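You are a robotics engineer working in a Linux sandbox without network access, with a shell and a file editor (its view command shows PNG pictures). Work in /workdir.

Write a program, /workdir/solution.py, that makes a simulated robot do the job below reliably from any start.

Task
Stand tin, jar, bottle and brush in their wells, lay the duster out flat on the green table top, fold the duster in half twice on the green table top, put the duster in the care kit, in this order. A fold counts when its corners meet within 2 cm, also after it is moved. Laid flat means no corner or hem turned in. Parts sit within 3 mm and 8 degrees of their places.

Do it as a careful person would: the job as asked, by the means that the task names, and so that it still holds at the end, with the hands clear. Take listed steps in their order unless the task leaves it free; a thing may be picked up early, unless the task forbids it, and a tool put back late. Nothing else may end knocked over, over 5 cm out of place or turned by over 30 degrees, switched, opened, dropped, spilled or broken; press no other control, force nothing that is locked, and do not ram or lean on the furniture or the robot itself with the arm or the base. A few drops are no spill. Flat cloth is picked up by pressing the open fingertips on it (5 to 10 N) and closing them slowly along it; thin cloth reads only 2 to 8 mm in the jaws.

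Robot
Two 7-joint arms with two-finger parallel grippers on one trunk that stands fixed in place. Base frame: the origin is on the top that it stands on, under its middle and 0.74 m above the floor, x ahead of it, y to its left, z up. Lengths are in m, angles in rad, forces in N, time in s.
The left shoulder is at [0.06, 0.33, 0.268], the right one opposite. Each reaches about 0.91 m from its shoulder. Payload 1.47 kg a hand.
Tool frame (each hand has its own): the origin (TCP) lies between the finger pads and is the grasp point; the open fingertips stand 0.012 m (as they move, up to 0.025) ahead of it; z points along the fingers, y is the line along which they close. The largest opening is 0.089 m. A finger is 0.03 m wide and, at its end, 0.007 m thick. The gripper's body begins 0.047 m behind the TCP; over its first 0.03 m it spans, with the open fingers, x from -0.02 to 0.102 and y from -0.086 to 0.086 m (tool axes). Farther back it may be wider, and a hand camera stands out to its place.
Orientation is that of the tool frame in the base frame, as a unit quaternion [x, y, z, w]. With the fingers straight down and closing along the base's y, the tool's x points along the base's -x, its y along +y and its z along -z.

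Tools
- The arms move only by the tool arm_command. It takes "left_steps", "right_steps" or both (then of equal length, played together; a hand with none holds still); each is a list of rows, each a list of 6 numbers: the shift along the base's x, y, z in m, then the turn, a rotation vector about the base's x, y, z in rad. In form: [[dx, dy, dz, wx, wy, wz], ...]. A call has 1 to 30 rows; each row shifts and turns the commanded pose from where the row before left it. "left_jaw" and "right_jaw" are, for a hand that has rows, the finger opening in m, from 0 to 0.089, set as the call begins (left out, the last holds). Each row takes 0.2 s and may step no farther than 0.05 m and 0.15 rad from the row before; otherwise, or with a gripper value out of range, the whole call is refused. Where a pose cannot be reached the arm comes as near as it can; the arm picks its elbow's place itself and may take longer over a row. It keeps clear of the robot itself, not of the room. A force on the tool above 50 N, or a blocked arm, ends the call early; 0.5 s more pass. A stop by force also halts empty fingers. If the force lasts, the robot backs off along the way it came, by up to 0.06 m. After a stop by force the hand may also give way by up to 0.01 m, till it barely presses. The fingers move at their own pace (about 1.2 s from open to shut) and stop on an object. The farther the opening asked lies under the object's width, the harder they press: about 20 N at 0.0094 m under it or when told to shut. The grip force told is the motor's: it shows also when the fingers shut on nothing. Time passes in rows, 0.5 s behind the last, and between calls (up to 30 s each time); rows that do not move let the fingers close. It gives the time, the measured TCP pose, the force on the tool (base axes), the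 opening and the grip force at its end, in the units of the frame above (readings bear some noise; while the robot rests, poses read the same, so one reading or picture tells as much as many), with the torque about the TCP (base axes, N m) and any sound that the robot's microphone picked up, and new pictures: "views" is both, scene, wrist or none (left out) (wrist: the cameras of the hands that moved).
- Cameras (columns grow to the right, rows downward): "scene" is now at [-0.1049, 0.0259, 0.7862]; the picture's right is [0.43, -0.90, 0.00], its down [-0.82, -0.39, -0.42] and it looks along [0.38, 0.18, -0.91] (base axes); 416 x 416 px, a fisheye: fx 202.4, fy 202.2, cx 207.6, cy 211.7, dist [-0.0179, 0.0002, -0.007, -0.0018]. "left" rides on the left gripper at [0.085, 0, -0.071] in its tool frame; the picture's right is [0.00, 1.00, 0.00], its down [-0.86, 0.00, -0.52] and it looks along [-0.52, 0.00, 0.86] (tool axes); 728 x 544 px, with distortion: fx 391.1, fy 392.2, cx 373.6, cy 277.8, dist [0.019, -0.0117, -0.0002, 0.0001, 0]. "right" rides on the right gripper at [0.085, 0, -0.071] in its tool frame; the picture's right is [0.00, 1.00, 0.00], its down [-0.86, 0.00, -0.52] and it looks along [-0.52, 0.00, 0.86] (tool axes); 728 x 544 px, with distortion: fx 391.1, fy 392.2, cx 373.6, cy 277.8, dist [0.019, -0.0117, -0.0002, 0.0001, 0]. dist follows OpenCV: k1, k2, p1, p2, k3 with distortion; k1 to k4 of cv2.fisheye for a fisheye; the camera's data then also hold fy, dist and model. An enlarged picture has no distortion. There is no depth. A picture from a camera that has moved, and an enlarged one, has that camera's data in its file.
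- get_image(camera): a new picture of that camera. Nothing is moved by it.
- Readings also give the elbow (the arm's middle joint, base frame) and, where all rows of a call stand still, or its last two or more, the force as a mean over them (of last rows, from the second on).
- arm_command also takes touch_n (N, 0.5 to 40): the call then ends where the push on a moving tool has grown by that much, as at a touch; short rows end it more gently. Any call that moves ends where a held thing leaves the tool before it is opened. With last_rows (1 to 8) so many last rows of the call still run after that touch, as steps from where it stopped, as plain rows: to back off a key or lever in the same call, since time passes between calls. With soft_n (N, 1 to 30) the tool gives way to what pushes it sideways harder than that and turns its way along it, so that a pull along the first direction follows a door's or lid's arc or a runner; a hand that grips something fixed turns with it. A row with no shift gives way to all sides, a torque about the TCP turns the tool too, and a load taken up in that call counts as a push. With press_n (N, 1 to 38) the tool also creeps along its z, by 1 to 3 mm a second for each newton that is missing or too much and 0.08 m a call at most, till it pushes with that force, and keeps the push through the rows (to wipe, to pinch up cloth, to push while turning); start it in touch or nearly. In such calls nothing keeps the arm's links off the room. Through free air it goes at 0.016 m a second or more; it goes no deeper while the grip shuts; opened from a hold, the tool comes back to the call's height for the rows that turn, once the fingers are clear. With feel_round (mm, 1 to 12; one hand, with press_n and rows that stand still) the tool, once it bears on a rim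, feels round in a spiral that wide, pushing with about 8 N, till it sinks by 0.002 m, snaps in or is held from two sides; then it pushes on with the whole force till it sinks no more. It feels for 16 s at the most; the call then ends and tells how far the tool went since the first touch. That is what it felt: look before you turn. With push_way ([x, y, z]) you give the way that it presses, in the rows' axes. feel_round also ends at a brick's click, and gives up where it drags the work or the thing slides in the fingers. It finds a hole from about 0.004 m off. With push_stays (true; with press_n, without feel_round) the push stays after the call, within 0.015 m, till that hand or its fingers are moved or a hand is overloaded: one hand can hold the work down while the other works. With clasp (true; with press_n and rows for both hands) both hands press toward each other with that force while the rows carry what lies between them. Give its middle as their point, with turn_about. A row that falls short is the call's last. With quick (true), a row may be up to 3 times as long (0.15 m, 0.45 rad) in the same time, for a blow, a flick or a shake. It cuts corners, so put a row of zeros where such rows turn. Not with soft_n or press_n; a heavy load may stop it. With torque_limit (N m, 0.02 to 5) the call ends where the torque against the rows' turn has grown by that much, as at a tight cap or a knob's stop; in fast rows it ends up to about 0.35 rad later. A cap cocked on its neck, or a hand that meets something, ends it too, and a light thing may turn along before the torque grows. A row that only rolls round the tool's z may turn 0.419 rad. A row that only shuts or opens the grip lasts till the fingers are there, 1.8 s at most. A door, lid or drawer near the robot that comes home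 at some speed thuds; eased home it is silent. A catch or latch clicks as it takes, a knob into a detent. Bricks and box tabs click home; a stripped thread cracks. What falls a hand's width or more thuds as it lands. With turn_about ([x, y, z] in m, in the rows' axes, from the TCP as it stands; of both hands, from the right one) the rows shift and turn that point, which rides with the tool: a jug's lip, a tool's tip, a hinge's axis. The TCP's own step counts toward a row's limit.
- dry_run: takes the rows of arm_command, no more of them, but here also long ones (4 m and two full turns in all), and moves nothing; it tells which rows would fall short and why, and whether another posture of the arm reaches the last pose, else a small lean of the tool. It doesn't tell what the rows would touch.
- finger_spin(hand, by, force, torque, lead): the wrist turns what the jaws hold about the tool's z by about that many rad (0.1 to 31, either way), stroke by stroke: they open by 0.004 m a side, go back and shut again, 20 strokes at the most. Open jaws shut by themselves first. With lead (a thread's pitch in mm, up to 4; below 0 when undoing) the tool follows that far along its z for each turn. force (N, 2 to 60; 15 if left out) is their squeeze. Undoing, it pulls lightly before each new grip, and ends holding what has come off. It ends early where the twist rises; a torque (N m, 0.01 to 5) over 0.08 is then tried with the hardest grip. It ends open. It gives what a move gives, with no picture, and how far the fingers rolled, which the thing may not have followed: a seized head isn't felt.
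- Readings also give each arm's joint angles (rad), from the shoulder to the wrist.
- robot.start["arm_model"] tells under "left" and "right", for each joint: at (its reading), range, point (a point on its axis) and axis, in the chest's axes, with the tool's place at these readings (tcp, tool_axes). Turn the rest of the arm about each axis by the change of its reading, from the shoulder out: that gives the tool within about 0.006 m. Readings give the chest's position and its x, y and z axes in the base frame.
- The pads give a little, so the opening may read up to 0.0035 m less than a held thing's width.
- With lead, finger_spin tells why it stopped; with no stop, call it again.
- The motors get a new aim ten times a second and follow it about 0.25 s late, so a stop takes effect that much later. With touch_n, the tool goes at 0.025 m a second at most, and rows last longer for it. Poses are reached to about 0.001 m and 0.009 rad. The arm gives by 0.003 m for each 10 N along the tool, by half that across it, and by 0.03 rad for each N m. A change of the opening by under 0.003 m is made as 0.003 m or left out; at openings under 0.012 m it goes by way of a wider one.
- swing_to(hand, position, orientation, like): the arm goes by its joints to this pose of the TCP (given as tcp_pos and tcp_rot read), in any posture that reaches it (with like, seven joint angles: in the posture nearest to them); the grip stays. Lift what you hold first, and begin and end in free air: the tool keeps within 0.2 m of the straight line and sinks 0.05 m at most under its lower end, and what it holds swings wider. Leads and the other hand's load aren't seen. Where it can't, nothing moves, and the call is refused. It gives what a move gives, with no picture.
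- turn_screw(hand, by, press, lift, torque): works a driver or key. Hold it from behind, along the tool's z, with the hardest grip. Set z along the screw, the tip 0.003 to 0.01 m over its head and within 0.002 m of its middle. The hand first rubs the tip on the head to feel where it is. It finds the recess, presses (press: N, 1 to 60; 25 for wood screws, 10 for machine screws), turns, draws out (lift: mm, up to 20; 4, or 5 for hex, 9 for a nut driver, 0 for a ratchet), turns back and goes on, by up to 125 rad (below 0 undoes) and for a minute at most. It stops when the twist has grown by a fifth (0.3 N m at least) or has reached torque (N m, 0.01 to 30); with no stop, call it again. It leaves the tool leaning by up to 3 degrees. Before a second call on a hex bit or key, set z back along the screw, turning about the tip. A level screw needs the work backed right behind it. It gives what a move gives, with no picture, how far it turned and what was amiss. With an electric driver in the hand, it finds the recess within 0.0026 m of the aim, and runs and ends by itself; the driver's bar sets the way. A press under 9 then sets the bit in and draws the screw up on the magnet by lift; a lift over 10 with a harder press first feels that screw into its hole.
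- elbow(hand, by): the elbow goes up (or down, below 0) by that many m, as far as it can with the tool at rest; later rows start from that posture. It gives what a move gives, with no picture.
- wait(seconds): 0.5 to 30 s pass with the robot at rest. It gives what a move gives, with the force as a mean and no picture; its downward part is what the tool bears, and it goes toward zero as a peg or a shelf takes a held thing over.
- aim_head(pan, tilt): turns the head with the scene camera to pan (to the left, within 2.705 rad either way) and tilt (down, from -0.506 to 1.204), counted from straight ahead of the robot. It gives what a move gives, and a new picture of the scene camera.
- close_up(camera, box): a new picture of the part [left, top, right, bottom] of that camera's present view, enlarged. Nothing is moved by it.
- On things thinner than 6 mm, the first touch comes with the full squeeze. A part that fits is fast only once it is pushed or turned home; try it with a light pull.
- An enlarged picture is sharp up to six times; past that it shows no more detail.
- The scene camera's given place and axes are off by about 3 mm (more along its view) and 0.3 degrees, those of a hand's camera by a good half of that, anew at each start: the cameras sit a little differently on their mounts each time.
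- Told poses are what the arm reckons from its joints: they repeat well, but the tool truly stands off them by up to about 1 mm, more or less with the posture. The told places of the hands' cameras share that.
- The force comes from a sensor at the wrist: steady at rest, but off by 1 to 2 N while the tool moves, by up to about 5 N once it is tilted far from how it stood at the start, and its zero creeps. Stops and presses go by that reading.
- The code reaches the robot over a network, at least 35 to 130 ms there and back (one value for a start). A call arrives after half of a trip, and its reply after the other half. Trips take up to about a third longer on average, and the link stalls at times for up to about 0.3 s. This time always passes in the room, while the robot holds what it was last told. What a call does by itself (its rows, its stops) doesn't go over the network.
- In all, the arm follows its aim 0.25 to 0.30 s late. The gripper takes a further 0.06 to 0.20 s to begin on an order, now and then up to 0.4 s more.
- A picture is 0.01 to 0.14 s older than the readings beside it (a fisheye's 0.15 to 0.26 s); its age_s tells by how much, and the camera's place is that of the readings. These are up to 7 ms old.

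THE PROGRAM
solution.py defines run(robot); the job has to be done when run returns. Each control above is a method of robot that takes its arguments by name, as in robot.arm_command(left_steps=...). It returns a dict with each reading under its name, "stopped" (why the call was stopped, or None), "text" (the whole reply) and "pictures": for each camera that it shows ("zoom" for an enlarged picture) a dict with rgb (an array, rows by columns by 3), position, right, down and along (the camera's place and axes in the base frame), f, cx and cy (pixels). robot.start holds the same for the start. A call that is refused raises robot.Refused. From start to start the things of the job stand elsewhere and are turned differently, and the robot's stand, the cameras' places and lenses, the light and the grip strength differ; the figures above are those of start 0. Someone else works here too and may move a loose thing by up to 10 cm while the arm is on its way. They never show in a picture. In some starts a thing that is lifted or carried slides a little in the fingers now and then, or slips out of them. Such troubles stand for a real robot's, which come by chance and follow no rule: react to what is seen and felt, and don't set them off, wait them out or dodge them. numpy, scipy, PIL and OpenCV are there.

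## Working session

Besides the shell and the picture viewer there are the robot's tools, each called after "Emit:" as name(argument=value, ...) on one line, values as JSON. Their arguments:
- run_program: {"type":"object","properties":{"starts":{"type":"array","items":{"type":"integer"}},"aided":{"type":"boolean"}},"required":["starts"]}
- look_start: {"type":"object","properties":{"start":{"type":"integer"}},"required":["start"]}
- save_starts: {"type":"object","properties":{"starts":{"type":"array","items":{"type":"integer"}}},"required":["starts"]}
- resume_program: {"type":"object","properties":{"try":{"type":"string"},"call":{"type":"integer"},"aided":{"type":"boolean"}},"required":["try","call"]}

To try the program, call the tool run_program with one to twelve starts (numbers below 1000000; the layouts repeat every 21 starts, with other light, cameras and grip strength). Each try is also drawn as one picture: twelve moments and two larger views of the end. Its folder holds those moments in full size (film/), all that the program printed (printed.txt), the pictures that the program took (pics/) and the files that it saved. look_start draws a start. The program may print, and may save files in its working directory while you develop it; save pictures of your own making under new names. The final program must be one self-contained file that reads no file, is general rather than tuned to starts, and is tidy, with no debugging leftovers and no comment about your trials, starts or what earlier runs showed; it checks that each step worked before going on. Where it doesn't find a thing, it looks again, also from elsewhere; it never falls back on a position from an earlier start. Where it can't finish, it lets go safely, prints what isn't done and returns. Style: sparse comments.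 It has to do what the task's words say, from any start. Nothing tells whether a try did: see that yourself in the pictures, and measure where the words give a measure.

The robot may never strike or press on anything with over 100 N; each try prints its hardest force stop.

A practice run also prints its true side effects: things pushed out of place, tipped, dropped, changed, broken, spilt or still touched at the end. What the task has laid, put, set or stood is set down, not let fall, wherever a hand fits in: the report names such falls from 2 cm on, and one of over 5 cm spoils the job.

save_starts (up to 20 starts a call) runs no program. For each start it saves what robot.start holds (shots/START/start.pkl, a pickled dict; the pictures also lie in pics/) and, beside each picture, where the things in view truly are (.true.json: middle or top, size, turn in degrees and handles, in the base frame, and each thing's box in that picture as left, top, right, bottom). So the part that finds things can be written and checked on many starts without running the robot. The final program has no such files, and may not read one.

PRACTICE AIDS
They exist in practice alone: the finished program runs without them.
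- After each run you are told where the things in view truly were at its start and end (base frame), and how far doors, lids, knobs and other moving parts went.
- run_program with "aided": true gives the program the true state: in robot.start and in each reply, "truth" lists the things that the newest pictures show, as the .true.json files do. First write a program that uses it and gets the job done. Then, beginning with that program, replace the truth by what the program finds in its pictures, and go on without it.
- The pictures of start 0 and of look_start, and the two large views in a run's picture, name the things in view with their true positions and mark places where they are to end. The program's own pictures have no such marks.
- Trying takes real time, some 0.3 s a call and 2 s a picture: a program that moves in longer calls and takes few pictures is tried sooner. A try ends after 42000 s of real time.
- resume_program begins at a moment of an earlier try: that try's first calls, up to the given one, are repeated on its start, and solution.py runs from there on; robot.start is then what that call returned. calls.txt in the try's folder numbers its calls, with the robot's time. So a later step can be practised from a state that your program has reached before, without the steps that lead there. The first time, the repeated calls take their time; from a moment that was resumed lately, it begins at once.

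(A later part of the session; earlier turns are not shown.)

```bash
cd /workdir && cat src/30_rig.py
```

```text
KIT_HALF, KIT_TOP = np.array([0.1525, 0.102]), 0.03
TRAY, TRAY_HALF, TRAY_FLOOR = np.array([0.0505, 0.0]), np.array([0.095, 0.095]), 0.005
INSERT, INSERT_HALF, INSERT_TOP = np.array([-0.0985, 0.0]), np.array([0.047, 0.095]), 0.024
WELL_FLOOR, WELL_PLAY = 0.012, 0.00075


class Rig:
    """The robot, with what is known of the room and moves that keep clear of it."""

    def __init__(self, robot):
        self.robot, self.state = robot, dict(robot.start)
        chest = np.array(self.state["chest position"])
        self.arms = {h: Arm(self.state["arm_model"][h], chest) for h in HANDS}
        self.aims = {hand: self.pose(hand) for hand in HANDS}
        self.table = None
        self.kit, self.berth, self.leeway = None, 0.0, 0.0
        self.things = {}

    def call(self, name, **arguments):
        reply = getattr(self.robot, name)(**arguments)
        self.state.update(reply)
        if "clock" in reply:
            for hand in HANDS:
                self.follow(hand, reply.get("stopped") or "press_n" in arguments)
        if "passed its limit" in reply["text"]:
            hand = "left" if "(left hand)" in reply["text"] else "right"
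            self.things[f"bump {len(self.things)}"] = hand_spheres(*self.pose(hand), self.opening(hand))
            raise Retry(f"the {hand} hand met something")
        if "was blocked" in reply["text"]:
            raise Retry("an arm was blocked")
        return reply

    def follow(self, hand, lost):
        """Rows add to the commanded pose, and the readings scatter round it: keep a mean."""
        (p, R), (now, S) = self.aims[hand], self.pose(hand)
        turn = rotvec_of(S @ R.T)
        share = 1.0 if lost or norm(now - p) > 0.0025 or norm(turn) > 0.02 else 0.25
        self.aims[hand] = p + share * (now - p), turned(share * turn) @ R

    def pose(self, hand):
        return np.array(self.state[hand + "_tcp_pos"]), Rotation.from_quat(self.state[hand + "_tcp_rot"]).as_matrix()

    def joints(self, hand):
        return np.array(self.state[hand + "_joint angles"])

    def opening(self, hand):
        return self.state[hand + "_opening"]

    def force(self, hand):
        return np.array(self.state[hand + "_contact_force"])

    def ground(self, s):
        """Height of what lies under each sphere."""
        if self.kit is None:
            return np.zeros(len(s))
        where, r = local(s, self.kit), s[:, 3:]
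        height = np.where((np.abs(where) < KIT_HALF + r + self.berth).all(1), KIT_TOP, 0.0)
        height[(np.abs(where - TRAY) < TRAY_HALF - r).all(1)] = TRAY_FLOOR
        height[(np.abs(where - INSERT) < INSERT_HALF - r).all(1)] = INSERT_TOP
        return height

    def room(self, hand, q, opening, partner=None, ignore=None):
        """Spare clearance of a posture, below zero where it is too near to anything."""
        arm = self.arms[hand]
        upper, lower, tool = arm.spheres(q, opening)
        if partner is None:
            partner = self.body(other(hand))
        moving = np.vstack([upper[5:], lower, tool])
        things = [s for name, s in self.things.items() if name != ignore]
        wide = min(self.table[3] - 0.005 - (moving[:, 1] + moving[:, 3]).max(),
                   gap(moving, TRUNK) - 0.015, gap(upper[5:], TRUNK) - 0.032, gap(moving, partner) - 0.01,
                   gap(tool, partner[:ARM_BEADS]) - 0.035, gap(moving[:-len(tool)], partner[ARM_BEADS:]) - 0.035,
                   gap(np.vstack([lower[3:], tool]), upper[:9]) - 0.01)
        return min(wide + self.leeway, (arm.slack(q) - 0.04) / 10,
                   (tool[:, :2] - tool[:, 3:] - [-0.06, min(self.table[2], -0.4) - 0.11]).min(),
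                   self.table[1] + 0.12 - (tool[:, 0] + tool[:, 3]).max(),
                   gap(tool, np.vstack(things)) - 0.004 if things else 1.0,
                   (tool[:, 2] - tool[:, 3] * 0.9 - self.ground(tool)).min() + 0.002,
                   (lower[:, 2] - lower[:, 3]).min() - 0.05)

    def body(self, hand, q=None, opening=None):
        return np.vstack(self.arms[hand].spheres(self.joints(hand) if q is None else q,
                                                 self.opening(hand) if opening is None else opening))

    def trace(self, hand, q, poses, opening, partner=None, ignore=None):
        """The postures along a path, or None if one is out of reach or too near to something."""
        partner = self.body(other(hand)) if partner is None else partner
        floor, postures = min(0.0, self.room(hand, q, opening, partner, ignore) - 0.001), []
        for p, R in poses:
            q = self.arms[hand].advance(q, p, R)
            if q is None or self.room(hand, q, opening, partner, ignore) < floor:
                return None
            postures.append(q)
        return postures

    def trace_both(self, paths, start=None, opening=0.01, strict=False, give=0.0):
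        """The postures at the end of paths played together, or None."""
        def room():
            return min(self.room(hand, q[hand], opening, self.body(other(hand), q[other(hand)], opening)) for hand in paths)

        q = {hand: self.joints(hand) for hand in HANDS} | (start or {})
        floor = 0.0 if strict else min(-give, room() - 0.001)
        for poses in zip(*paths.values()):
            for hand, pose in zip(paths, poses):
                q[hand] = self.arms[hand].advance(q[hand], *pose)
                if q[hand] is None:
                    return None
            if room() < floor:
                return None
        return q

    def postures(self, hand, p, R, opening, partner=None, ignore=None):
        for swivel in (0.8, 1.0, 0.55, 0.3, 0.0, -0.3) if hand == "left" else (0.0, -0.35, 0.35, -0.7, 0.7):
            q = self.arms[hand].posture(p, R, swivel)
            if q is None:
                return
            if self.room(hand, q, opening, partner, ignore) >= 0:
                yield q

    def set_elbow(self, hand, q):
        now, wanted = (self.arms[hand].fk(v)[2][3, 2] for v in (self.joints(hand), q))
        self.call("elbow", hand=hand, by=float(wanted - now))

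    def rows_ahead(self, path):
        """Tuck the left elbow in if need be; gives how many poses of its path it can follow before it needs that again."""
        arm, q = self.arms["left"], self.joints("left")
        tucked = arm.tucked(q)
        if tucked is not None and self.room("left", tucked, self.opening("left")) > -0.01:
            self.set_elbow("left", tucked)
            q = self.joints("left")
        limit, slack = max(self.table[3], self.leftmost(q) + 0.002), min(-0.01, arm.slack(q) - 0.02)
        for count, pose in enumerate(path, 1):
            q = arm.converge(q, *pose)
            if q is None or self.leftmost(q) > limit or arm.slack(q) < slack:
                if count == 1:
                    raise Retry("the left arm could meet the wall")
                return count - 1
            if arm.tucked(q) is not None:
                return count
        return len(path)

    def leftmost(self, q):
        spheres = self.body("left", q)[5:ARM_BEADS]
        return (spheres[:, 1] + spheres[:, 3]).max()

    def glide(self, paths, jaws=None, **options):
        """Follow poses with one hand or both; the paths are of equal length."""
        while True:
            count = self.rows_ahead(paths["left"][:30]) if "left" in paths else 30
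            arguments = {hand + "_jaw": float(w) for hand, w in (jaws or {}).items()}
            for hand, path in paths.items():
                chain = [self.aims[hand]] + path[:count]
                rows = np.array([np.r_[b[0] - a[0], rotvec_of(b[1] @ a[1].T)] for a, b in zip(chain, chain[1:])])
                rows[0] /= max(1.0, norm(rows[0, :3]) / 0.0495, norm(rows[0, 3:]) / 0.149)
                arguments[hand + "_steps"], self.aims[hand] = rows.tolist(), chain[-1]
            reply = self.call("arm_command", **arguments, **options)
            paths, jaws = {hand: path[count:] for hand, path in paths.items()}, None
            if reply["stopped"] or not all(paths.values()):
                return reply

    def move(self, hand, p, R=None, step=0.04, jaw=None, **options):
        start = self.aims[hand]
        path = line(start, (np.asarray(p, float), start[1] if R is None else R), step=step)
        return self.glide({hand: path}, None if jaw is None else {hand: jaw}, **options)

    def shift(self, hand, by, **options):
        return self.move(hand, self.aims[hand][0] + by, **options)

    def set_jaws(self, jaws, rows=1, **options):
        arguments = {hand + "_steps": [STILL] * rows for hand in jaws}
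        return self.call("arm_command", **arguments, **{hand + "_jaw": float(w) for hand, w in jaws.items()}, **options)

    def arrived(self, hand, p, R, within=0.006):
        now = self.pose(hand)
        return norm(now[0] - p) < within and norm(rotvec_of(now[1] @ R.T)) < 0.06

    def travel(self, hand, p, R, jaw=None, suits=lambda q: True):
        """Take an empty hand to a pose, in a posture that suits what is to follow. False if there is no way."""
        def go(*goal):
            return self.go_straight(hand, *goal) or self.go_by_joints(hand, *goal)

        def squeeze(*goal):
            self.leeway = 0.01
            try:
                return go(*goal)
            finally:
                self.leeway = 0.0

        arm, goal = self.arms[hand], (np.asarray(p, float), R, jaw, suits)
        if go(*goal):
            return True
        if not any(suits(q) for q in self.postures(hand, *goal[:2], jaw or self.opening(hand))):
            return False
        hubs = [(at(arm.shoulder[:2] + 0.36 * heading(way), 0.25), down(way)) for way in (arm.bearing(p), -0.2 * arm.side)]
        return (self.get_clear(hand) and go(*goal) or any(go(*hub) and go(*goal) for hub in hubs)
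                or squeeze(*goal) or any(squeeze(*hub) and squeeze(*goal) for hub in hubs))

    def get_clear(self, hand):
        """Ease a cramped arm away from what it is near, by small moves. False if none was needed or found."""
        def room(q):
            return -1.0 if q is None else self.room(hand, q, self.opening(hand))

        arm, moved = self.arms[hand], False
        for _ in range(6):
            (p, R), q = self.aims[hand], self.joints(hand)
            steps = [0.02 * unit(np.array(way)) for way in itertools.product((-1, 0, 1), (-1, 0, 1), (0, 1)) if any(way)]
            step = max(steps, key=lambda s: room(arm.converge(q, p + s, R)) + 0.05 * s[2])
            raised = arm.converge(q, p, R, arm.swivel(q) - np.clip(arm.swivel(q), -0.2, 0.2), 20)
            gains = [room(v) - room(q) for v in (arm.converge(q, p + step, R), raised)]
            if room(q) > 0.02 or max(gains) < 0.001:
                break
            moved = True
            if gains[0] > gains[1]:
                self.shift(hand, step)
            else:
                self.set_elbow(hand, raised)
        return moved

    def go_straight(self, hand, p, R, jaw=None, suits=lambda q: True):
        start, opening = self.pose(hand), max(self.opening(hand), jaw or 0.0)
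        near = norm(start[0][:2] - p[:2]) < 0.03 and norm(rotvec_of(R @ start[1].T)) < 0.4
        for level, long_way in itertools.product((0.0,) * near + (0.14, 0.22), (False, True)):
            top = max(level, min(start[0][2], p[2]))
            stops = [(at(start[0], top), start[1])] * bool(start[0][2] < top - 0.005)
            stops += [(at(p, top), R)] * bool(p[2] < top - 0.005)
            path = line(start, *stops, (p, R), long_way=long_way)
            postures = self.trace(hand, self.joints(hand), path, opening)
            if postures and self.room(hand, postures[-1], jaw or opening) >= 0 and suits(postures[-1]):
                self.glide({hand: path}, None if jaw is None else {hand: jaw})
                return self.arrived(hand, p, R) and suits(self.joints(hand))
        return False

    def go_by_joints(self, hand, p, R, jaw=None, suits=lambda q: True):
        opening = jaw or self.opening(hand)
        for level in (0.17, 0.24, 0.32):
            top = (at(p, max(p[2], level)), R)
            descent = line(top, (p, R))
            for q in self.postures(hand, *top, opening):
                postures = self.trace(hand, q, descent, opening)
                if postures and suits(postures[-1]) and self.swing(hand, q, *top, level):
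                    if self.trace(hand, self.joints(hand), descent, opening):
                        self.move(hand, p, R, jaw=jaw)
                        return self.arrived(hand, p, R) and suits(self.joints(hand))
        return False

    def swing(self, hand, goal, p, R, level):
        start, opening, partner = self.pose(hand), self.opening(hand), self.body(other(hand))
        rise = line(start, (at(start[0], max(start[0][2], level)), start[1]))
        postures = self.trace(hand, self.joints(hand), rise, opening)
        if not postures:
            return False
        q, arm = postures[-1], self.arms[hand]
        floor = min(0.0, self.room(hand, q, opening) - 0.002)
        for t in np.linspace(0, 1, 14):
            between = q + t * (goal - q)
            if self.room(hand, between, opening, partner) < floor or arm.fk(between)[0][2] < 0.13:
                return False
        if start[0][2] < level - 0.005:
            self.glide({hand: rise})
        try:
            self.call("swing_to", hand=hand, position=p.tolist(), like=goal.tolist(),
                      orientation=Rotation.from_matrix(R).as_quat().tolist())
        except self.robot.Refused:
            return False
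        return self.arrived(hand, p, R)
```

```bash
cd /workdir && cat src/40_view.py src/45_models.py
```

```text
# ---------------------------------------------------------------- pictures

TABLE_GREEN = np.float32([112, 140, 117])
# Bands of log(red / green), log(blue / green) and brightness, once the table has been given its true colour.
COLOURS = {
    "table": ((-0.40, -0.11), (-0.36, -0.03), (45, 230)),
    "cream": ((0.00, 0.18), (-0.42, -0.11), (50, 330)),
    "well": ((0.00, 0.40), (-0.70, -0.10), (15, 200)),
    "leather": ((0.18, 1.00), (-0.50, 0.00), (10, 150)),
    "label": ((-0.07, 0.09), (-0.17, 0.02), (150, 330)),
    "white": ((-0.11, 0.09), (-0.20, 0.08), (90, 330)),
    "black": ((-0.15, 0.15), (-0.20, 0.20), (-20, 145)),
    "yellow": ((-0.04, 0.24), (-1.60, -0.36), (105, 330)),
    "amber": ((0.35, 1.50), (-2.00, -0.40), (15, 125)),
    "band": ((-1.60, -0.30), (-0.70, -0.10), (15, 150)),
    "wood": ((0.095, 0.30), (-0.50, -0.18), (100, 330)),
    "tan": ((-0.04, 0.30), (-0.50, -0.07), (70, 330)),
    "orange": ((0.24, 1.20), (-2.50, -0.52), (30, 330)),
    "warm": ((0.08, 1.20), (-2.50, 0.00), (30, 330)),
}


def within(value, band, soft):
    return np.clip(np.minimum(value - band[0], band[1] - value) / soft + 0.5, 0, 1)


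class View:
    def __init__(self, picture, mount=np.zeros(6)):
        axes = Rotation.from_matrix(np.array([picture[k] for k in ("right", "down", "along")]).T).as_matrix()
        self.eye, self.axes = picture["position"] + axes @ mount[:3], axes @ turned(mount[3:])
        self.focal = np.array([picture["f"], picture.get("fy", picture["f"])])
        self.centre = np.array([picture["cx"], picture["cy"]])
        self.dist, self.fisheye = picture.get("dist", np.zeros(5)), picture.get("model") == "fisheye"
        rgb = picture["rgb"].astype(np.float32) + 1
        green = (rgb[..., 1] > 1.1 * rgb[..., 0]) & (rgb[..., 1] > 1.04 * rgb[..., 2]) & (rgb[..., 1] > 70) \
            & (rgb[..., 1] < 1.5 * rgb[..., 0])
        self.gain = TABLE_GREEN / np.median(rgb[green], 0) if green.mean() > 0.01 else np.ones(3, np.float32)
        self.rgb = rgb * self.gain
        self.grey, self.red = self.rgb.mean(2), 3 * (self.rgb[..., 0] - self.rgb[..., 1])
        r, g, b = cv2.split(cv2.GaussianBlur(self.rgb, (0, 0), 0.7))
        self.tones = np.log(r / g), np.log(b / g), (r + g + b) / 3
        self.maps, self.clear = {"any": np.ones_like(self.grey)}, np.ones_like(self.grey)

    def behind(self, spheres):
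        """The same view, with what these spheres hide left out."""
        view, turns = copy.copy(self), np.linspace(0, 2 * np.pi, 12, endpoint=False)[:, None]
        view.clear = self.clear.copy()
        for sphere in spheres:
            way = sphere[:3] - self.eye
            if norm(way) > 1.2 * sphere[3] and way @ self.axes[:, 2] > 0.3 * norm(way):
                a = unit(np.cross(way, self.axes[:, 0] + 0.01))
                rim = sphere[:3] + 1.1 * sphere[3] * (np.cos(turns) * a + np.sin(turns) * np.cross(unit(way), a))
                cv2.fillConvexPoly(view.clear, self.project(rim).clip(-3000, 3000).round().astype(np.int32), 0.0)
        return view

    def colour(self, name):
        if name not in self.maps:
            if name.startswith("not "):
                self.maps[name] = 1 - self.colour(name[4:])
            else:
                bands = zip(self.tones, COLOURS[name], (0.05, 0.07, 30))
                self.maps[name] = np.prod([within(*band) for band in bands], 0)
        return self.maps[name]

    def project(self, points):
        c, k = (np.asarray(points, float) - self.eye) @ self.axes, self.dist
        if self.fisheye:
            r = np.hypot(c[..., :1], c[..., 1:2]) + 1e-12
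            t = np.minimum(np.arctan2(r, c[..., 2:]), 1.6)
            n = c[..., :2] / r * t * np.polyval([k[3], k[2], k[1], k[0], 1], t * t)
        else:
            n = c[..., :2] / np.maximum(c[..., 2:], 1e-4)
            r2 = np.minimum((n * n).sum(-1, keepdims=True), 2.5)
            tangential = np.array([k[3], k[2]])
            n = n * (np.polyval([k[4], k[1], k[0], 1], r2) + 2 * (n @ tangential)[..., None]) + r2 * tangential
        return n * self.focal + self.centre

    def pixels(self, image, uv, outside=0.0):
        shape = uv.shape[:-1]
        flat = np.clip(uv.reshape(-1, 2), -9, 9999).astype(np.float32)
        padded = np.resize(flat, (len(flat) // 512 + 1, 512, 2))
        values = cv2.remap(image, padded, None, cv2.INTER_LINEAR, borderValue=outside)
        return values.reshape((-1,) + image.shape[2:])[:len(flat)].reshape(shape + image.shape[2:])

    def sample(self, name, points):
        """How far the points have this colour, and how far they are in sight."""
        uv = self.project(points)
        seen = self.pixels(self.clear, uv)
        return self.pixels(self.colour(name), uv) * seen, seen


class Edge:
    """A line on a thing, with the way to its brighter (or redder) side and the colours on either side."""

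    def __init__(self, points, toward, bright, dark, shown=True, red=False):
        keep = np.broadcast_to(shown, len(points))
        self.points, self.along = points[keep], unit(np.gradient(points, axis=0))[keep]
        self.toward = np.broadcast_to(toward, points.shape)[keep]
        self.bright, self.dark, self.red = bright, dark, red

    def seek(self, view, p, R, reach):
        """Model points in sight, their normals in the picture, where the edge lies and whether it was found."""
        world = self.points @ R.T + p
        uv = view.project(world)
        along = unit(view.project(world + 1e-4 * self.along @ R.T) - uv)
        normal = perp(along)
        normal *= np.sign(((view.project(world + 1e-4 * self.toward @ R.T) - uv) * normal).sum(1))[:, None]
        offsets = np.arange(-reach - 4, reach + 4.1, 0.5)
        across = uv[:, None] + offsets[:, None] * normal[:, None]
        clear = view.pixels(view.clear, across)[:, np.abs(offsets) <= 4].min(1) > 0.99
        profile = sum(view.pixels(view.red if self.red else view.grey, across + k * along[:, None]) for k in (-1.5, 0, 1.5)) / 3
        stroke = self.dark == "stroke"
        slope = ndimage.gaussian_filter1d(profile, 2.0, axis=1, order=1 + stroke, mode="nearest") * (1 + 3 * stroke)
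        probe = int(np.clip(0.004 * view.focal[0] / norm(world[0] - view.eye), 4, 6))
        score = np.sqrt(np.maximum(slope, 0)) * np.roll(view.pixels(view.colour(self.bright), across), -probe, 1)
        score *= np.roll(view.pixels(view.colour(self.bright if stroke else self.dark), across), probe, 1)
        score *= (slope >= np.roll(slope, 1, 1)) & (slope >= np.roll(slope, -1, 1)) & (np.abs(offsets) <= reach)
        best = (score * (1 - 0.4 * np.abs(offsets) / reach)).argmax(1).clip(1, len(offsets) - 2)
        rows = np.arange(len(uv))
        a, b, c = (slope[rows, best + k] for k in (-1, 0, 1))
        offset = offsets[best] + 0.25 * np.clip((a - c) / (a - 2 * b + c - 1e-9), -1, 1)
        found = (score[rows, best] > 0.6) & (b > 0.8)
        return [v[clear] for v in (self.points, normal, uv + offset[:, None] * normal, found)]


def fit_edges(view, model, p, R, spread, reaches=(14, 6, 3), axes=np.eye(3)):
    """Refine a pose by a model's edges. Gives the pose, the share of edge points in sight that agree, their count."""
    def pose(x):
        return p + axes @ x[:3], turned(axes @ x[3:]) @ R

    def misses(x):
        q, S = pose(x)
        return ((view.project(points[found] @ S.T + q) - targets[found]) * normals[found]).sum(1)

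    x, spread = np.zeros(6), np.asarray(spread, float)
    for reach in reaches:
        q, S = pose(x)
        parts = [edge.seek(view, q, S, reach) for edge in model((view.eye - q) @ S) if len(edge.points)]
        points, normals, targets, found = (np.concatenate(part) for part in zip(*parts))
        if found.sum() < 8:
            return p, R, 0.0, 0
        for _ in range(6):
            miss = misses(x)
            J = np.array([(misses(x + 1e-6 * e) - miss) / 1e-6 for e in np.eye(6)]).T
            weight = 1 / (miss ** 2 + (reach / 5) ** 2)
            x = x - np.linalg.solve(J.T * weight @ J + np.diag(spread ** -2), J.T * weight @ miss + x / spread ** 2)
    agree = int((np.abs(misses(x)) < 1.5).sum())
    return *pose(x), agree / len(found), agree


def plan_grid(centre, half, cell):
    steps = [np.arange(-round(h / cell), round(h / cell) + 1) * cell for h in np.broadcast_to(half, 2)]
    return np.stack(np.meshgrid(*steps, indexing="ij"), -1) + centre


def match(view, patches, size, yaws, grid, base=0.0, count=3):
    """The best places (score, x, y, yaw) for a pattern of patches, each given as (height, colour, outline test)."""
    cell = grid[1, 0, 0] - grid[0, 0, 0]
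    offsets, score = plan_grid(0.0, size, cell), np.ones((len(yaws),) + grid.shape[:2], np.float32)
    for z, colour, covers in patches:
        hits, seen = view.sample(colour, at(grid, base + z))
        for k, yaw in enumerate(yaws):
            kernel = covers(local(offsets, np.array([0, 0, yaw]))).astype(np.float32)
            hit, shown = (cv2.filter2D(m, -1, kernel / kernel.sum(), borderType=cv2.BORDER_CONSTANT) for m in (hits, seen))
            score[k] *= np.maximum(hit, 0) / np.maximum(shown, 0.6)
    best, places = score.max(0), []
    for _ in range(count):
        i = np.unravel_index(best.argmax(), best.shape)
        places.append((float(best[i]), np.r_[grid[i], yaws[score[:, i[0], i[1]].argmax()]]))
        best[np.linalg.norm(grid - grid[i], axis=-1) < 0.025] = 0
    return places


# ---------------------------------------------------------------- the things, each in its own frame

def ring(radius, z, count=60):
    out = at(heading(np.linspace(0, 2 * np.pi, count, endpoint=False)).T, 0.0)
    return radius * out + z * UP, out


def rounded_box(half, corner, z, spacing=0.002):
    centres = (np.array(half) - corner) * np.array([[1, 1], [-1, 1], [-1, -1], [1, -1]])
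    points, normals = [], []
    for k, (centre, following) in enumerate(zip(centres, np.roll(centres, -1, 0))):
        out = heading((k + np.linspace(0, 1, 7)) * np.pi / 2).T
        run = np.linspace(centre, following, int(norm(centre - following) / spacing) + 2)[1:-1]
        points += [centre + corner * out, run + corner * out[-1]]
        normals += [out, np.tile(out[-1], (len(run), 1))]
    return at(np.vstack(points), z), at(np.vstack(normals), 0.0)


def facing(points, normals, eye, least=0.2):
    return (unit(at(eye - points, 0.0)) * normals).sum(1) > least


def annulus(inner, outer):
    return lambda p: np.abs(np.linalg.norm(p, axis=-1) - (inner + outer) / 2) <= (outer - inner) / 2


def box(half, centre=0.0):
    return lambda p: (np.abs(p - centre) <= half).all(-1)


def frame(half, width):
    return lambda p: box(np.add(half, width))(p) & ~box(half)(p)


def tin_edges(eye):
    return [Edge(*ring(0.0205, 0.02835), "label", "stroke")]


def jar_edges(eye):
    disc, out = ring(0.01715, 0.0423)
    edges = [Edge(disc, -out, "yellow", "not yellow")]
    if norm(eye[:2]) > 0.35 * eye[2]:
        for radius, z, way in ((0.02035, 0.0299, -UP), (0.0205, 0.0018, UP)):
            points = ring(radius, z)[0]
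            edges.append(Edge(points, way, "amber", "not amber", facing(points, out, eye, 0.5), red=True))
    return edges


def bottle_edges(eye):
    neck, out = ring(0.00937, 0.0679, 40)
    edges = [Edge(neck, -UP, "white", "black", facing(neck, out, eye))]
    if norm(eye[:2]) < 0.25 * eye[2]:
        shoulder, out = ring(0.017, 0.057)
        return edges + [Edge(shoulder, -out, "white", "not white")]
    for z, way in ((0.016, -UP), (0.0498, UP)):
        points, out = ring(0.01724, z)
        edges.append(Edge(points, way, "white", "band", facing(points, out, eye, 0.4)))
    for side in (-1, 1):
        out = at(heading(angle_of(eye) + side * np.arccos(0.00937 / max(norm(eye[:2]), 0.01))), 0.0)
        edges.append(Edge(0.00937 * out + np.linspace(0.07, 0.08, 6)[:, None] * UP, out, "not black", "black"))
    return edges


def brush_edges(eye):
    top, out = rounded_box((0.03755, 0.017), 0.0084, 0.0358)
    low = at(top, 0.0182)
    return [Edge(top, -out, "tan", "any", ~facing(top, out, eye, -0.05), red=True),
            Edge(low, UP - out, "tan", "not wood", facing(low, out, eye, 0.05))]


class Item:
    def __init__(self, name, width, length, height, well, tip, edges, patches, bars):
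        self.name, self.width, self.length, self.height = name, width, length, height
        self.well, self.tip, self.edges, self.patches = np.array(well), tip, edges, patches
        self.round, self.beads = width == length, beads(*bars)
        self.yaws = np.zeros(1) if self.round else np.arange(0, np.pi, np.pi / 18)

    def spheres(self, p, R):
        return np.c_[self.beads[:, :3] @ R.T + p, self.beads[:, 3]]


def hoop(radius, z, bead):
    return [(p, p, bead, 1) for p in ring(radius - bead, z, 10)[0]]


ITEMS = [
    Item("tin", 0.052, 0.052, 0.028, (-0.0865, -0.062), 0.017, tin_edges,
         [(0.028, "label", annulus(0, 0.022)), (0.028, "not label", annulus(0.029, 0.035))],
         hoop(0.026, 0.009, 0.009) + hoop(0.026, 0.02, 0.009) + [((0, 0, 0.014), (0, 0, 0.014), 0.014, 1)]),
    Item("jar", 0.041, 0.041, 0.042, (-0.0765, 0.064), 0.023, jar_edges,
         [(0.042, "yellow", annulus(0, 0.016)), (0.042, "not yellow", annulus(0.02, 0.026))],
         hoop(0.0205, 0.009, 0.009) + hoop(0.0205, 0.034, 0.009) + [((0, 0, 0.021), (0, 0, 0.021), 0.0205, 1)]),
    Item("bottle", 0.034, 0.034, 0.084, (-0.1225, 0.066), 0.033, bottle_edges,
         [(0.083, "black", annulus(0, 0.007)), (0.061, "white", annulus(0.011, 0.0155)),
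          (0.058, "not white", annulus(0.021, 0.027))],
         [((0, 0, 0.015), (0, 0, 0.051), 0.0175, 4), ((0, 0, 0.068), (0, 0, 0.076), 0.0105, 2)]),
    Item("brush", 0.034, 0.075, 0.036, (-0.0985, 0.001), 0.021, brush_edges,
         [(0.036, "wood", box((0.034, 0.014))), (0.03, "not wood", frame((0.042, 0.022), 0.008))],
         [((-0.029, y, z), (0.029, y, z), 0.0095, 6) for y in (-0.008, 0.008) for z in (0.009, 0.027)]),
]


def in_well(p, spare=0.0):
    return np.any([annulus(0, item.width / 2 + spare)(p - item.well) if item.round else
                   box((item.length / 2 + spare, item.width / 2 + spare), item.well)(p) for item in ITEMS], 0)


KIT_PATCHES = [(TRAY_FLOOR, "cream", box(TRAY_HALF - 0.012, TRAY)),
               (0.028, "leather", frame(KIT_HALF - 0.008, 0.009)),
               (0.028, "leather", box((0.004, 0.09), (-0.048, 0))),
               (INSERT_TOP, "cream", lambda p: box(INSERT_HALF - 0.004, INSERT)(p) & ~in_well(p, 0.002))]


def kit_edges(eye, filled=()):
    rim, out = rounded_box(KIT_HALF, 0.015, KIT_TOP - 0.0001, 0.004)
    foot, straight = at(rim - 0.0005 * out, 0.0), np.abs(out).max(1) > 0.999
    edges = [Edge(rim, -out, "leather", "table", straight & ~facing(rim, out, eye, -0.03), red=True),
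             Edge(foot, UP, "leather", "table", straight & facing(foot, out, eye, 0.03), red=True)]
    for item in (item for item in ITEMS if item.name not in filled):
        if item.round:
            (points, out), shown = ring(item.width / 2 + WELL_PLAY, INSERT_TOP, 48), True
        else:
            points, out = rounded_box(np.array([item.length, item.width]) / 2 + WELL_PLAY, 1e-4, INSERT_TOP, 0.003)
            shown = np.abs(out).max(1) > 0.999
        edges.append(Edge(points + at(item.well, 0.0), out, "cream", "well", shown))
    for centre, half, floor in ((INSERT, INSERT_HALF, INSERT_TOP), (TRAY, TRAY_HALF, TRAY_FLOOR)):
        corners = centre + half * np.array([[-1, -1], [1, -1], [1, 1], [-1, 1]])
        for start, end in zip(corners, np.roll(corners, -1, 0)):
            inward = perp(unit(end - start))
            points = np.linspace(start, end, int(norm(end - start) / 0.004))[2:-2]
            edges.append(Edge(at(points, floor if (eye[:2] - start) @ inward > 0 else KIT_TOP), at(inward, 0.0),
                              "cream", "leather"))
    return edges
```

```bash
cd /workdir && cat src/50_lookout.py src/60_items.py
```

```text
# ---------------------------------------------------------------- finding things

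PARKED = {"left": ([0.36, 0.24, 0.33], down(0.0, 0.35)), "right": ([0.33, -0.385, 0.33], down(0.0, 0.35))}
OUTLOOKS = [("right", [0.33, -0.2, 0.42], down(0.0, 0.05)), ("right", [0.33, -0.2, 0.36], down(0.0, 0.6)),
            ("right", [0.27, -0.06, 0.33], down(0.6, 0.1)), ("right", [0.3, -0.36, 0.3], down(-0.2, -0.1)),
            ("left", [0.36, 0.2, 0.38], down(0.0, 0.1)), ("right", [0.45, -0.2, 0.3], down(1.2, 0.3)),
            ("right", [0.4, -0.25, 0.3], down(-1.2, 0.3))]


class Lookout(Rig):
    def __init__(self, robot):
        super().__init__(robot)
        self.poses, self.filled, self.mounts = {}, set(), {}
        self.cloth, self.green = np.zeros((0, 2)), False
        self.chance = np.random.default_rng(0)

    def view(self, reply, camera):
        view = View(reply["pictures"][camera], self.mounts.get(camera, np.zeros(6)))
        return view.behind(np.vstack([self.body(hand) for hand in HANDS] + [TRUNK]))

    def look(self, camera):
        return self.view(self.call("get_image", camera=camera), camera)

    def extend_table(self, view):
        grid = plan_grid([0.3, 0.0], 0.8, 0.005)
        self.green = self.green | ndimage.binary_opening(view.sample("table", at(grid, 0.0))[0] > 0.7, iterations=3)
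        labels = ndimage.label(ndimage.binary_dilation(self.green, iterations=10))[0] * self.green
        points = grid[self.green & (labels == np.bincount(labels[self.green], minlength=1).argmax())]
        if len(points) > 4000:
            self.table = np.percentile(points, [0.3, 99.7], axis=0).T.ravel()

    def find_table(self):
        self.extend_table(self.view(self.state, "scene"))
        for pan in (0.0, 0.7, -0.7):
            if self.table is None:
                self.extend_table(self.view(self.call("aim_head", pan=pan, tilt=1.15), "scene"))
        if self.table is None:
            raise GiveUp("the green table top is not in sight")

    def table_grid(self, cell):
        x0, x1, y0, y1 = self.table
        return plan_grid([(x0 + x1) / 2, (y0 + y1) / 2], [(x1 - x0) / 2 + 0.02, (y1 - y0) / 2 + 0.02], cell)

    def park(self, hand):
        return self.arrived(hand, *PARKED[hand], 0.02) or self.travel(hand, *PARKED[hand])

    def outlook(self, hand, p, R):
        parked = self.park(other(hand))
        if not self.travel(hand, p, R) or not parked:
            self.park(other(hand))
            self.travel(hand, p, R)
        return self.look(hand)

    def fit_kit(self, view):
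        """The kit's pose as this view has it, or None; the known pose follows."""
        view = view.behind([s for spheres in self.things.values() for s in spheres])

        def guesses():
            if self.kit is not None:
                yield self.kit
            for _, place in match(view, KIT_PATCHES, 0.19, np.arange(90) * np.pi / 45, self.table_grid(0.004)):
                yield place

        best = None, None, 0.0, 0
        for guess in guesses():
            fit = fit_edges(view, lambda eye: kit_edges(eye, self.filled), *upright(guess, guess[2]),
                            [0.01, 0.01, 0.005, 0.005, 0.005, 0.1], (16, 16, 8, 4, 3))
            if fit[2] > best[2] and (fit[2] > 0.6 and fit[3] > 45 or fit[2] > 0.5 and fit[3] > 120):
                best = fit
            if best[2] > 0.8:
                break
        p, R = best[:2]
        if p is None:
            return None
        self.kit = np.r_[p[:2], angle_of(R[:, 0])]
        for item in (item for item in ITEMS if item.name in self.filled):
            self.note(item, upright(placed(item.well, self.kit), self.kit[2], WELL_FLOOR))
        return p, R

    def calibrate(self, hand, spot):
        """Find how the hand's camera sits on its mount, from views of the kit with the wrist turned."""
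        corners, sightings = at(INSERT / 2 + 0.1 * heading(np.arange(4) * np.pi / 2).T, INSERT_TOP), []
        for turn in (0.0, 1.4, -1.4):
            if self.travel(hand, at(spot, 0.19), down(self.arms[hand].bearing(spot) + turn)):
                view = self.look(hand)
                kit = self.fit_kit(view)
                if kit:
                    sightings.append((view, (corners @ kit[1].T + kit[0] - view.eye) @ view.axes))

        def misses(x):
            seen = [view.eye + (x[:3] + c @ turned(x[3:6]).T) @ view.axes.T for view, c in sightings]
            return np.r_[(np.array(seen) - placed(corners, x[6:])).ravel() / 0.0004, x[:6] / 0.003]

        if sightings:
            fit = least_squares(misses, np.r_[np.zeros(6), self.kit])
            print('mount', (fit.x[:6] * 1000).round(1), len(sightings), np.abs(fit.fun[:-6]).max())
            if np.abs(fit.fun[:-6]).max() < 4:
                self.mounts[hand], self.kit = fit.x[:6], fit.x[6:]

    def note(self, item, pose):
        self.poses[item.name], self.things[item.name] = pose, item.spheres(*pose)

    def forget(self, item):
        self.poses.pop(item.name, None)
        self.things.pop(item.name, None)

    def find(self, view, item, grid):
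        """Where the item stands upright in this view, on the table or in the kit; None if it is not seen."""
        best, pose = 0.0, None
        known = self.poses.get(item.name)
        places = match(view, item.patches, 0.06, item.yaws, grid, count=4)
        for score, place in places + ([(0.5, np.r_[known[0][:2], angle_of(known[1][:, 0])])] if known else []):
            if score < 0.2 or place[0] < 0.0:
                continue
            base = 0.0
            if self.kit is not None and box(KIT_HALF)(local(place[:2], self.kit)):
                base = WELL_FLOOR if box(INSERT_HALF, INSERT)(local(place[:2], self.kit)) else TRAY_FLOOR
            ray = at(place, item.height) - view.eye
            guess = upright(place[:2] + ray[:2] * base / ray[2], place[2], base)
            p, R, share, count = fit_edges(view, item.edges, *guess, [0.005, 0.005, 0.003, 0.005, 0.005, 0.1], (10, 5, 3))
            if share > 0.6 and count >= 24 and share + 0.3 * score > best:
                best, pose = share + 0.3 * score, upright(p, angle_of(R[:, 0]), base)
        return pose

    def survey(self, wanted):
        """Look over the table till the kit and the wanted items are found."""
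        missing = {item.name for item in wanted} | {"kit"}
        for number, outlook in enumerate(OUTLOOKS):
            view = self.outlook(*outlook)
            self.extend_table(view)
            if "kit" in missing and self.fit_kit(view):
                missing.remove("kit")
            for item in ITEMS:
                if item.name not in self.filled and (number == 0 or item.name in missing):
                    pose = self.find(view, item, self.table_grid(0.002))
                    if pose:
                        self.note(item, pose)
                        missing.discard(item.name)
            if number == 0:
                grid = self.table_grid(0.01)
                self.cloth = grid[ndimage.binary_opening(view.sample("orange", at(grid, 0.015))[0] > 0.5, iterations=2)]
            if not missing:
                break
        return missing


# ---------------------------------------------------------------- standing the items in their wells

def grasp_pose(item, pose, yaw, pitch):
    R = down(yaw, pitch)
    tip = pose[0] + max(item.tip - 0.004 * abs(pitch), 0.016) * UP
    return tip - tip_length(item.width) * R[:, 2], R


def hover_over(item, grasp):
    return grasp[0] + max(0.075, item.height + 0.005) * UP, grasp[1]


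def hidden(rig, item, grasp):
    """Whether another thing stands between the hand's camera and the item."""
    sight_line = beads((grasp[0] + grasp[1] @ LENS, rig.poses[item.name][0] + item.height * UP, 0.012, 8))
    return any(gap(sight_line, spheres) < 0 for name, spheres in rig.things.items() if name != item.name)


def grasps(rig, item, hand, pitch):
    """Ways (yaw, opening) to take the item at this pitch, the roomiest first."""
    pose, found = rig.poses[item.name], []
    bearing = rig.arms[hand].bearing(pose[0])
    yaws = bearing + np.arange(-7, 8) * 0.3 if item.round else angle_of(pose[1][:, 0]) + np.array([0, np.pi])
    for yaw, spare in itertools.product(yaws, (0.022, 0.012)):
        grasp = grasp_pose(item, pose, yaw, pitch)
        for q in rig.postures(hand, *grasp, item.width + spare, ignore=item.name):
            if rig.trace(hand, q, line(grasp, hover_over(item, grasp)), item.width + spare, ignore=item.name):
                room = min(rig.room(hand, q, item.width + spare + 0.01, ignore=item.name), 0.004)
                cost = 0.001 * abs(wrap(yaw - bearing)) + 0.008 * hidden(rig, item, grasp) + rig.chance.uniform(0, 0.001)
                found.append((room + 0.5 * spare - cost, yaw, item.width + spare))
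                break
    return [way[1:] for way in sorted(found, reverse=True)]


def follow_item(rig, item, hand, pose):
    p, R, share, _ = fit_edges(rig.look(hand), item.edges, *pose, [0.004, 0.004, 0.004, 0.005, 0.005, 0.05])
    return (p, R) if share > 0.45 else None


def take(rig, item, hand, yaw, pitch, jaw):
    """Close the fingers on the item; gives its pose in the tool's frame."""
    def reachable(q):
        return rig.trace(hand, q, line(hover, grasp), jaw, ignore=item.name) is not None

    grasp = grasp_pose(item, rig.poses[item.name], yaw, pitch)
    hover = hover_over(item, grasp)
    if not rig.travel(hand, *hover, jaw, reachable):
        return None
    before, view = rig.poses[item.name], rig.look(hand)
    pose = rig.find(view, item, plan_grid(before[0][:2], 0.15, 0.002))
    if pose is None:
        raise Retry(f"the {item.name} is not where it was")
    turn = 0.0 if item.round else wrap(2 * (angle_of(pose[1][:, 0]) - yaw)) / 2
    if norm(pose[0] - before[0]) > 0.015 or abs(turn) > 0.2:
        raise Retry(f"the {item.name} has moved")
    rig.note(item, pose)
    grasp = grasp_pose(item, pose, yaw + turn, pitch)
    over = grasp[0] + (item.height - item.tip + 0.02) * UP
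    rig.move(hand, over, grasp[1])
    stopped = rig.move(hand, *grasp, step=0.005, touch_n=5)["stopped"]
    if not stopped and not rig.arrived(hand, *grasp, 0.003):
        rig.move(hand, *hover, step=0.02)
        return None
    seen = follow_item(rig, item, hand, pose) or hidden(rig, item, grasp) and pose
    if stopped or not seen or abs((seen[0] - rig.pose(hand)[0]) @ grasp[1][:, 1]) > 0.007:
        rig.move(hand, *hover, step=0.02)
        raise Retry(f"the {item.name} is not between the fingers")
    rig.set_jaws({hand: item.width - 0.01})
    if not holds(rig, item, hand):
        let_go(rig, item, hand, 0.02)
        raise Retry(f"the {item.name} is not gripped squarely")
    seen = follow_item(rig, item, hand, seen) or seen
    rig.forget(item)
    return compose(inverse(rig.pose(hand)), seen)


def holds(rig, item, hand):
    return -0.004 < rig.opening(hand) - item.width < 0.002 and rig.state[hand + "_finger_force"] > 5


def let_go(rig, item, hand, spare):
    rig.set_jaws({hand: min(0.089, max(item.width, rig.opening(hand)) + spare)})
    rig.shift(hand, (item.height - item.tip + 0.004) * UP, step=0.008)
    rig.shift(hand, max(0.135 - rig.pose(hand)[0][2], 0.03) * UP)


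def carry_path(rig, item, hand, grip, goal, q=None, start=None):
    """A low way for the held item to a tool pose where it stands; the way ends above that pose."""
    start, q = (rig.pose(hand), rig.joints(hand)) if start is None else (start, q)
    foot, goal_foot = compose(start, grip)[0], compose(goal, grip)[0]
    others = np.vstack([s for name, s in rig.things.items() if name != item.name] + [TRUNK])
    others = np.vstack([others, np.c_[at(rig.cloth, 0.03), np.full(len(rig.cloth), 0.02)]])
    ahead = at(goal[0] - start[0], 0.0)
    aside, opening = np.cross(UP, unit(ahead)), item.width + 0.004
    bends = [(0.5, 0.0)] + [(t, s * d) for d in (0.05, 0.1, 0.15) for t in (0.5, 0.85, 0.15, 1.15) for s in (-1, 1)]
    for height, long_way, (t, shift) in itertools.product((0.006, 0.038, 0.048, 0.064, 0.108), (False, True), bends):
        rise, end = start[0] + max(height - foot[2], 0) * UP, goal[0] + (height - goal_foot[2]) * UP
        level = line((rise, start[1]), (end, goal[1]), step=0.02, turn=0.1, long_way=long_way)
        level = line((rise, start[1]), (end, goal[1]), step=(norm(ahead) + 1e-3) / (len(level) + 14 * abs(shift) / 0.15),
                     turn=0.1, long_way=long_way)
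        s = np.arange(1, len(level) + 1) / len(level)
        bend = (shift * aside + (t - 0.5) * ahead * (shift != 0)) * (4 * s * (1 - s))[:, None]
        level = [(p + b, R) for (p, R), b in zip(level, bend)]
        loads = [item.spheres(*compose(pose, grip)) for pose in level]
        if all(gap(load, others) > 0.005 and rig.ground(load + [0, 0, 0, 0.01]).max() < height - 0.003 for load in loads):
            path = line(start, (rise, start[1]), step=0.012) + level
            postures = rig.trace(hand, q, path, opening, ignore=item.name)
            if postures and rig.trace(hand, postures[-1], line(level[-1], goal, step=0.02), opening, ignore=item.name):
                return path
    return None


def well_poses(rig, item, grip, hand):
    """Tool poses that stand the held item in its well, the roomiest first."""
    found, well = [], placed(item.well, rig.kit)
    tool = inverse(grip)
    for quarter in range(0, 4, 1 if item.round else 2):
        yaw = rig.kit[2] + quarter * np.pi / 2
        if item.round:
            yaw -= angle_of(perp(tool[1][:2, 1]))
        goal = compose(upright(well, yaw, WELL_FLOOR), tool)
        for q in rig.postures(hand, *goal, item.width + 0.004, ignore=item.name):
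            fingers = hand_spheres(*goal, item.width + 0.004)
            room = min([gap(fingers, s) for name, s in rig.things.items() if name != item.name] + [0.012])
            across = abs(goal[1][:2, 1] @ heading(rig.kit[2]))
            turn = abs(wrap(angle_of(goal[1][:, 0]) - rig.arms[hand].bearing(well)))
            found.append((room + 0.01 * across * (item.name == "tin") - 0.001 * turn, goal))
            break
    return [goal for _, goal in sorted(found, key=lambda entry: -entry[0])]


def free_poses(rig, item, grip, hand):
    """Tool poses that stand the held item on a free spot where the right hand can take it from above."""
    spots, here = rig.table_grid(0.02).reshape(-1, 2), compose(rig.pose(hand), grip)
    x0, x1, y0, y1 = rig.table
    taken = np.vstack([s[:, :2] for s in rig.things.values()] + [rig.cloth, TRUNK[:4, :2]])
    room = np.minimum(cdist(spots, taken).min(1), (np.abs(local(spots, rig.kit)) - KIT_HALF).max(1) + 0.01)
    reach = np.linalg.norm(spots - rig.arms["right"].shoulder[:2], axis=1)
    usable = (room > 0.045) & (reach > 0.25) & (reach < 0.5) & (spots[:, 0] > 0.13) & (spots[:, 0] < x1 - 0.05) \
        & (spots[:, 1] > y0 + 0.05)
    cost = np.linalg.norm(spots - here[0][:2], axis=1) - 6 * np.minimum(room, 0.08)
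    arm, tool = rig.arms[hand], inverse(grip)
    for spot in spots[usable][np.argsort(cost[usable])][:12]:
        for offset in (0.0, 0.6, -0.6, 1.2, -1.2, 1.8, -1.8):
            goal = compose(upright(spot, arm.bearing(spot) + offset - angle_of(-perp(-tool[1][:2, 1]))), tool)
            if next(rig.postures(hand, *goal, item.width + 0.016), None) is not None:
                yield goal


def carry(rig, item, hand, grip, goals):
    for goal in goals:
        path = carry_path(rig, item, hand, grip, goal)
        if path:
            rig.glide({hand: path})
            if not holds(rig, item, hand):
                rig.move(hand, at(rig.pose(hand)[0], 0.15), step=0.02)
                raise Retry(f"the {item.name} slipped from the fingers")
            return rig.arrived(hand, *path[-1])
    return False


def set_down(rig, item, hand):
    p = rig.pose(hand)[0]
    rig.move(hand, at(p, tip_length(item.width) + 0.004), step=0.003, touch_n=3)
    let_go(rig, item, hand, 0.014)


def sight(rig, item, hand, grip):
    """From one picture, the kit's pose and the held item's pose in the tool's frame, where it may have slid."""
    view, tool = rig.look(hand), rig.pose(hand)
    fit = fit_edges(view, item.edges, *compose(tool, grip), [0.001, 0.0004, 0.001, 0.004, 0.02, 0.002], (5, 3, 2), tool[1])
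    if fit[2] < 0.8:
        for tilt, drop, aside in itertools.product((0.0, 0.15, -0.15), (0.0, 0.007), (0.0, 0.007, -0.007)):
            guess = compose(tool, compose((np.array([aside, 0, drop]), turned([0, tilt, 0])), grip))
            wide = fit_edges(view, item.edges, *guess, [0.005, 0.0005, 0.005, 0.004, 0.1, 0.002], (16, 8, 4, 2), tool[1])
            if wide[2] > fit[2] + 0.1 and wide[3] > fit[3]:
                fit = wide
    if fit[2] > 0.5:
        grip = compose(inverse(tool), fit[:2])
    print('   share', round(fit[2], 2), fit[3], (grip[0] * 1000).round(1), 'err ')
    rig.things[item.name] = item.spheres(*compose(tool, grip))
    kit = rig.fit_kit(view)
    rig.forget(item)
    return kit, grip


def insert(rig, item, hand, grip):
    """Line the held item up with its well by sight and lower it in. False if the kit is not under the hand."""
    for nudge in [np.zeros(2)] * 2 + [0.0008 * heading(a) for a in (1.6, 4.7, 0, 3.1)]:
        for height in (0.033, 0.029, 0.027, 0.027, 0.027):
            kit, grip = sight(rig, item, hand, grip)
            if not holds(rig, item, hand):
                raise Retry(f"the {item.name} slipped from the fingers")
            if kit is None:
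                return False
            foot, R = compose(inverse(kit), compose(rig.pose(hand), grip))
            print(item.name, 'err', ((foot - at(item.well, 0)) * 1000).round(2), 'lean', round(lean(R), 4), round(angle_of(R[:, 0]), 3))
            if norm(foot[:2] - item.well) > 0.012:
                return False
            yaw = angle_of(R[:, 0]) if item.round else np.pi * round(angle_of(R[:, 0]) / np.pi)
            aim = compose(compose(kit, upright(item.well + nudge, yaw, height)), inverse(grip))
            if height < 0.028 and foot[2] < 0.03 and norm(foot[:2] - item.well - nudge) < 0.0005 and lean(R) < 0.015:
                break
            rig.move(hand, *aim, step=0.004)
        top = rig.pose(hand)[0][2]
        rig.move(hand, aim[0] - (height - WELL_FLOOR + 0.004) * UP, aim[1], step=0.002, touch_n=4)
        depth = compose(inverse(kit), compose(rig.pose(hand), grip))[0][2]
        print('depth', round(depth, 4), rig.force(hand))
        if depth < WELL_FLOOR + 0.0025:
            return True
        rig.move(hand, at(rig.pose(hand)[0], top + 0.007), step=0.004)
    return False


def seated(rig, item, view):
    """Whether this view shows the item down in its well, rather than on top of the insert."""
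    def edges(eye):
        return [edge for edge in item.edges(eye) if (edge.points[:, 2] > INSERT_TOP - WELL_FLOOR).all()]

    rig.filled.add(item.name)
    rig.note(item, upright(placed(item.well, rig.kit), rig.kit[2], WELL_FLOOR))
    kit = rig.fit_kit(view)
    play = 0.0007 if kit else 0.002
    low, high = (fit_edges(view, edges, *compose(kit or upright(rig.kit, rig.kit[2]), upright(item.well, 0.0, z)),
                           [play, play, play, 0.01, 0.01, 0.02], (6, 4, 3)) for z in (WELL_FLOOR, INSERT_TOP))
    if low[2] > max(0.5, high[2]) and lean(low[1]) < 0.08:
        return True
    rig.filled.remove(item.name)
    return False


def pick(rig, item):
    for hand, pitches in (("right", (0.0, -0.15, -0.3, -0.45, -0.6, 0.2)), ("left", (0.0, 0.25, -0.25, 0.5))):
        if hand == "left":
            rig.park("right")
        for pitch in pitches:
            for yaw, jaw in grasps(rig, item, hand, pitch)[:3]:
                taken = take(rig, item, hand, yaw, pitch, jaw)
                if taken:
                    print('took', item.name, hand, round(yaw, 2), pitch, round(jaw, 3))
                    return hand, pitch, taken
    raise Retry(f"no way to take the {item.name}")


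def stand_once(rig, item):
    if rig.survey([item]):
        raise Retry(f"the {item.name} or the kit is not in sight")
    if norm(local(rig.poses[item.name][0], rig.kit) - item.well) < 0.006:
        over = placed(item.well + [0.03, 0], rig.kit)
        if seated(rig, item, rig.outlook("right", at(over, 0.17), down(rig.arms["right"].bearing(over)))):
            return True
    if "right" not in rig.mounts:
        rig.calibrate("right", placed(INSERT / 2, rig.kit))
    hand, pitch, grip = pick(rig, item)
    try:
        for _ in range(3 if hand == "right" and abs(pitch) < 0.25 else 0):
            if not carry(rig, item, hand, grip, well_poses(rig, item, grip, hand)):
                break
            if insert(rig, item, hand, grip):
                let_go(rig, item, hand, 0.004)
                return seated(rig, item, rig.look(hand))
    finally:
        if holds(rig, item, hand):
            carry(rig, item, hand, grip, free_poses(rig, item, grip, hand))
            set_down(rig, item, hand)
    return False


def stand(rig, item):
    for _ in range(8):
        try:
            if stand_once(rig, item):
                return
        except Retry as trouble:
            print(trouble)
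    raise GiveUp(f"the {item.name} is not in its well")
```

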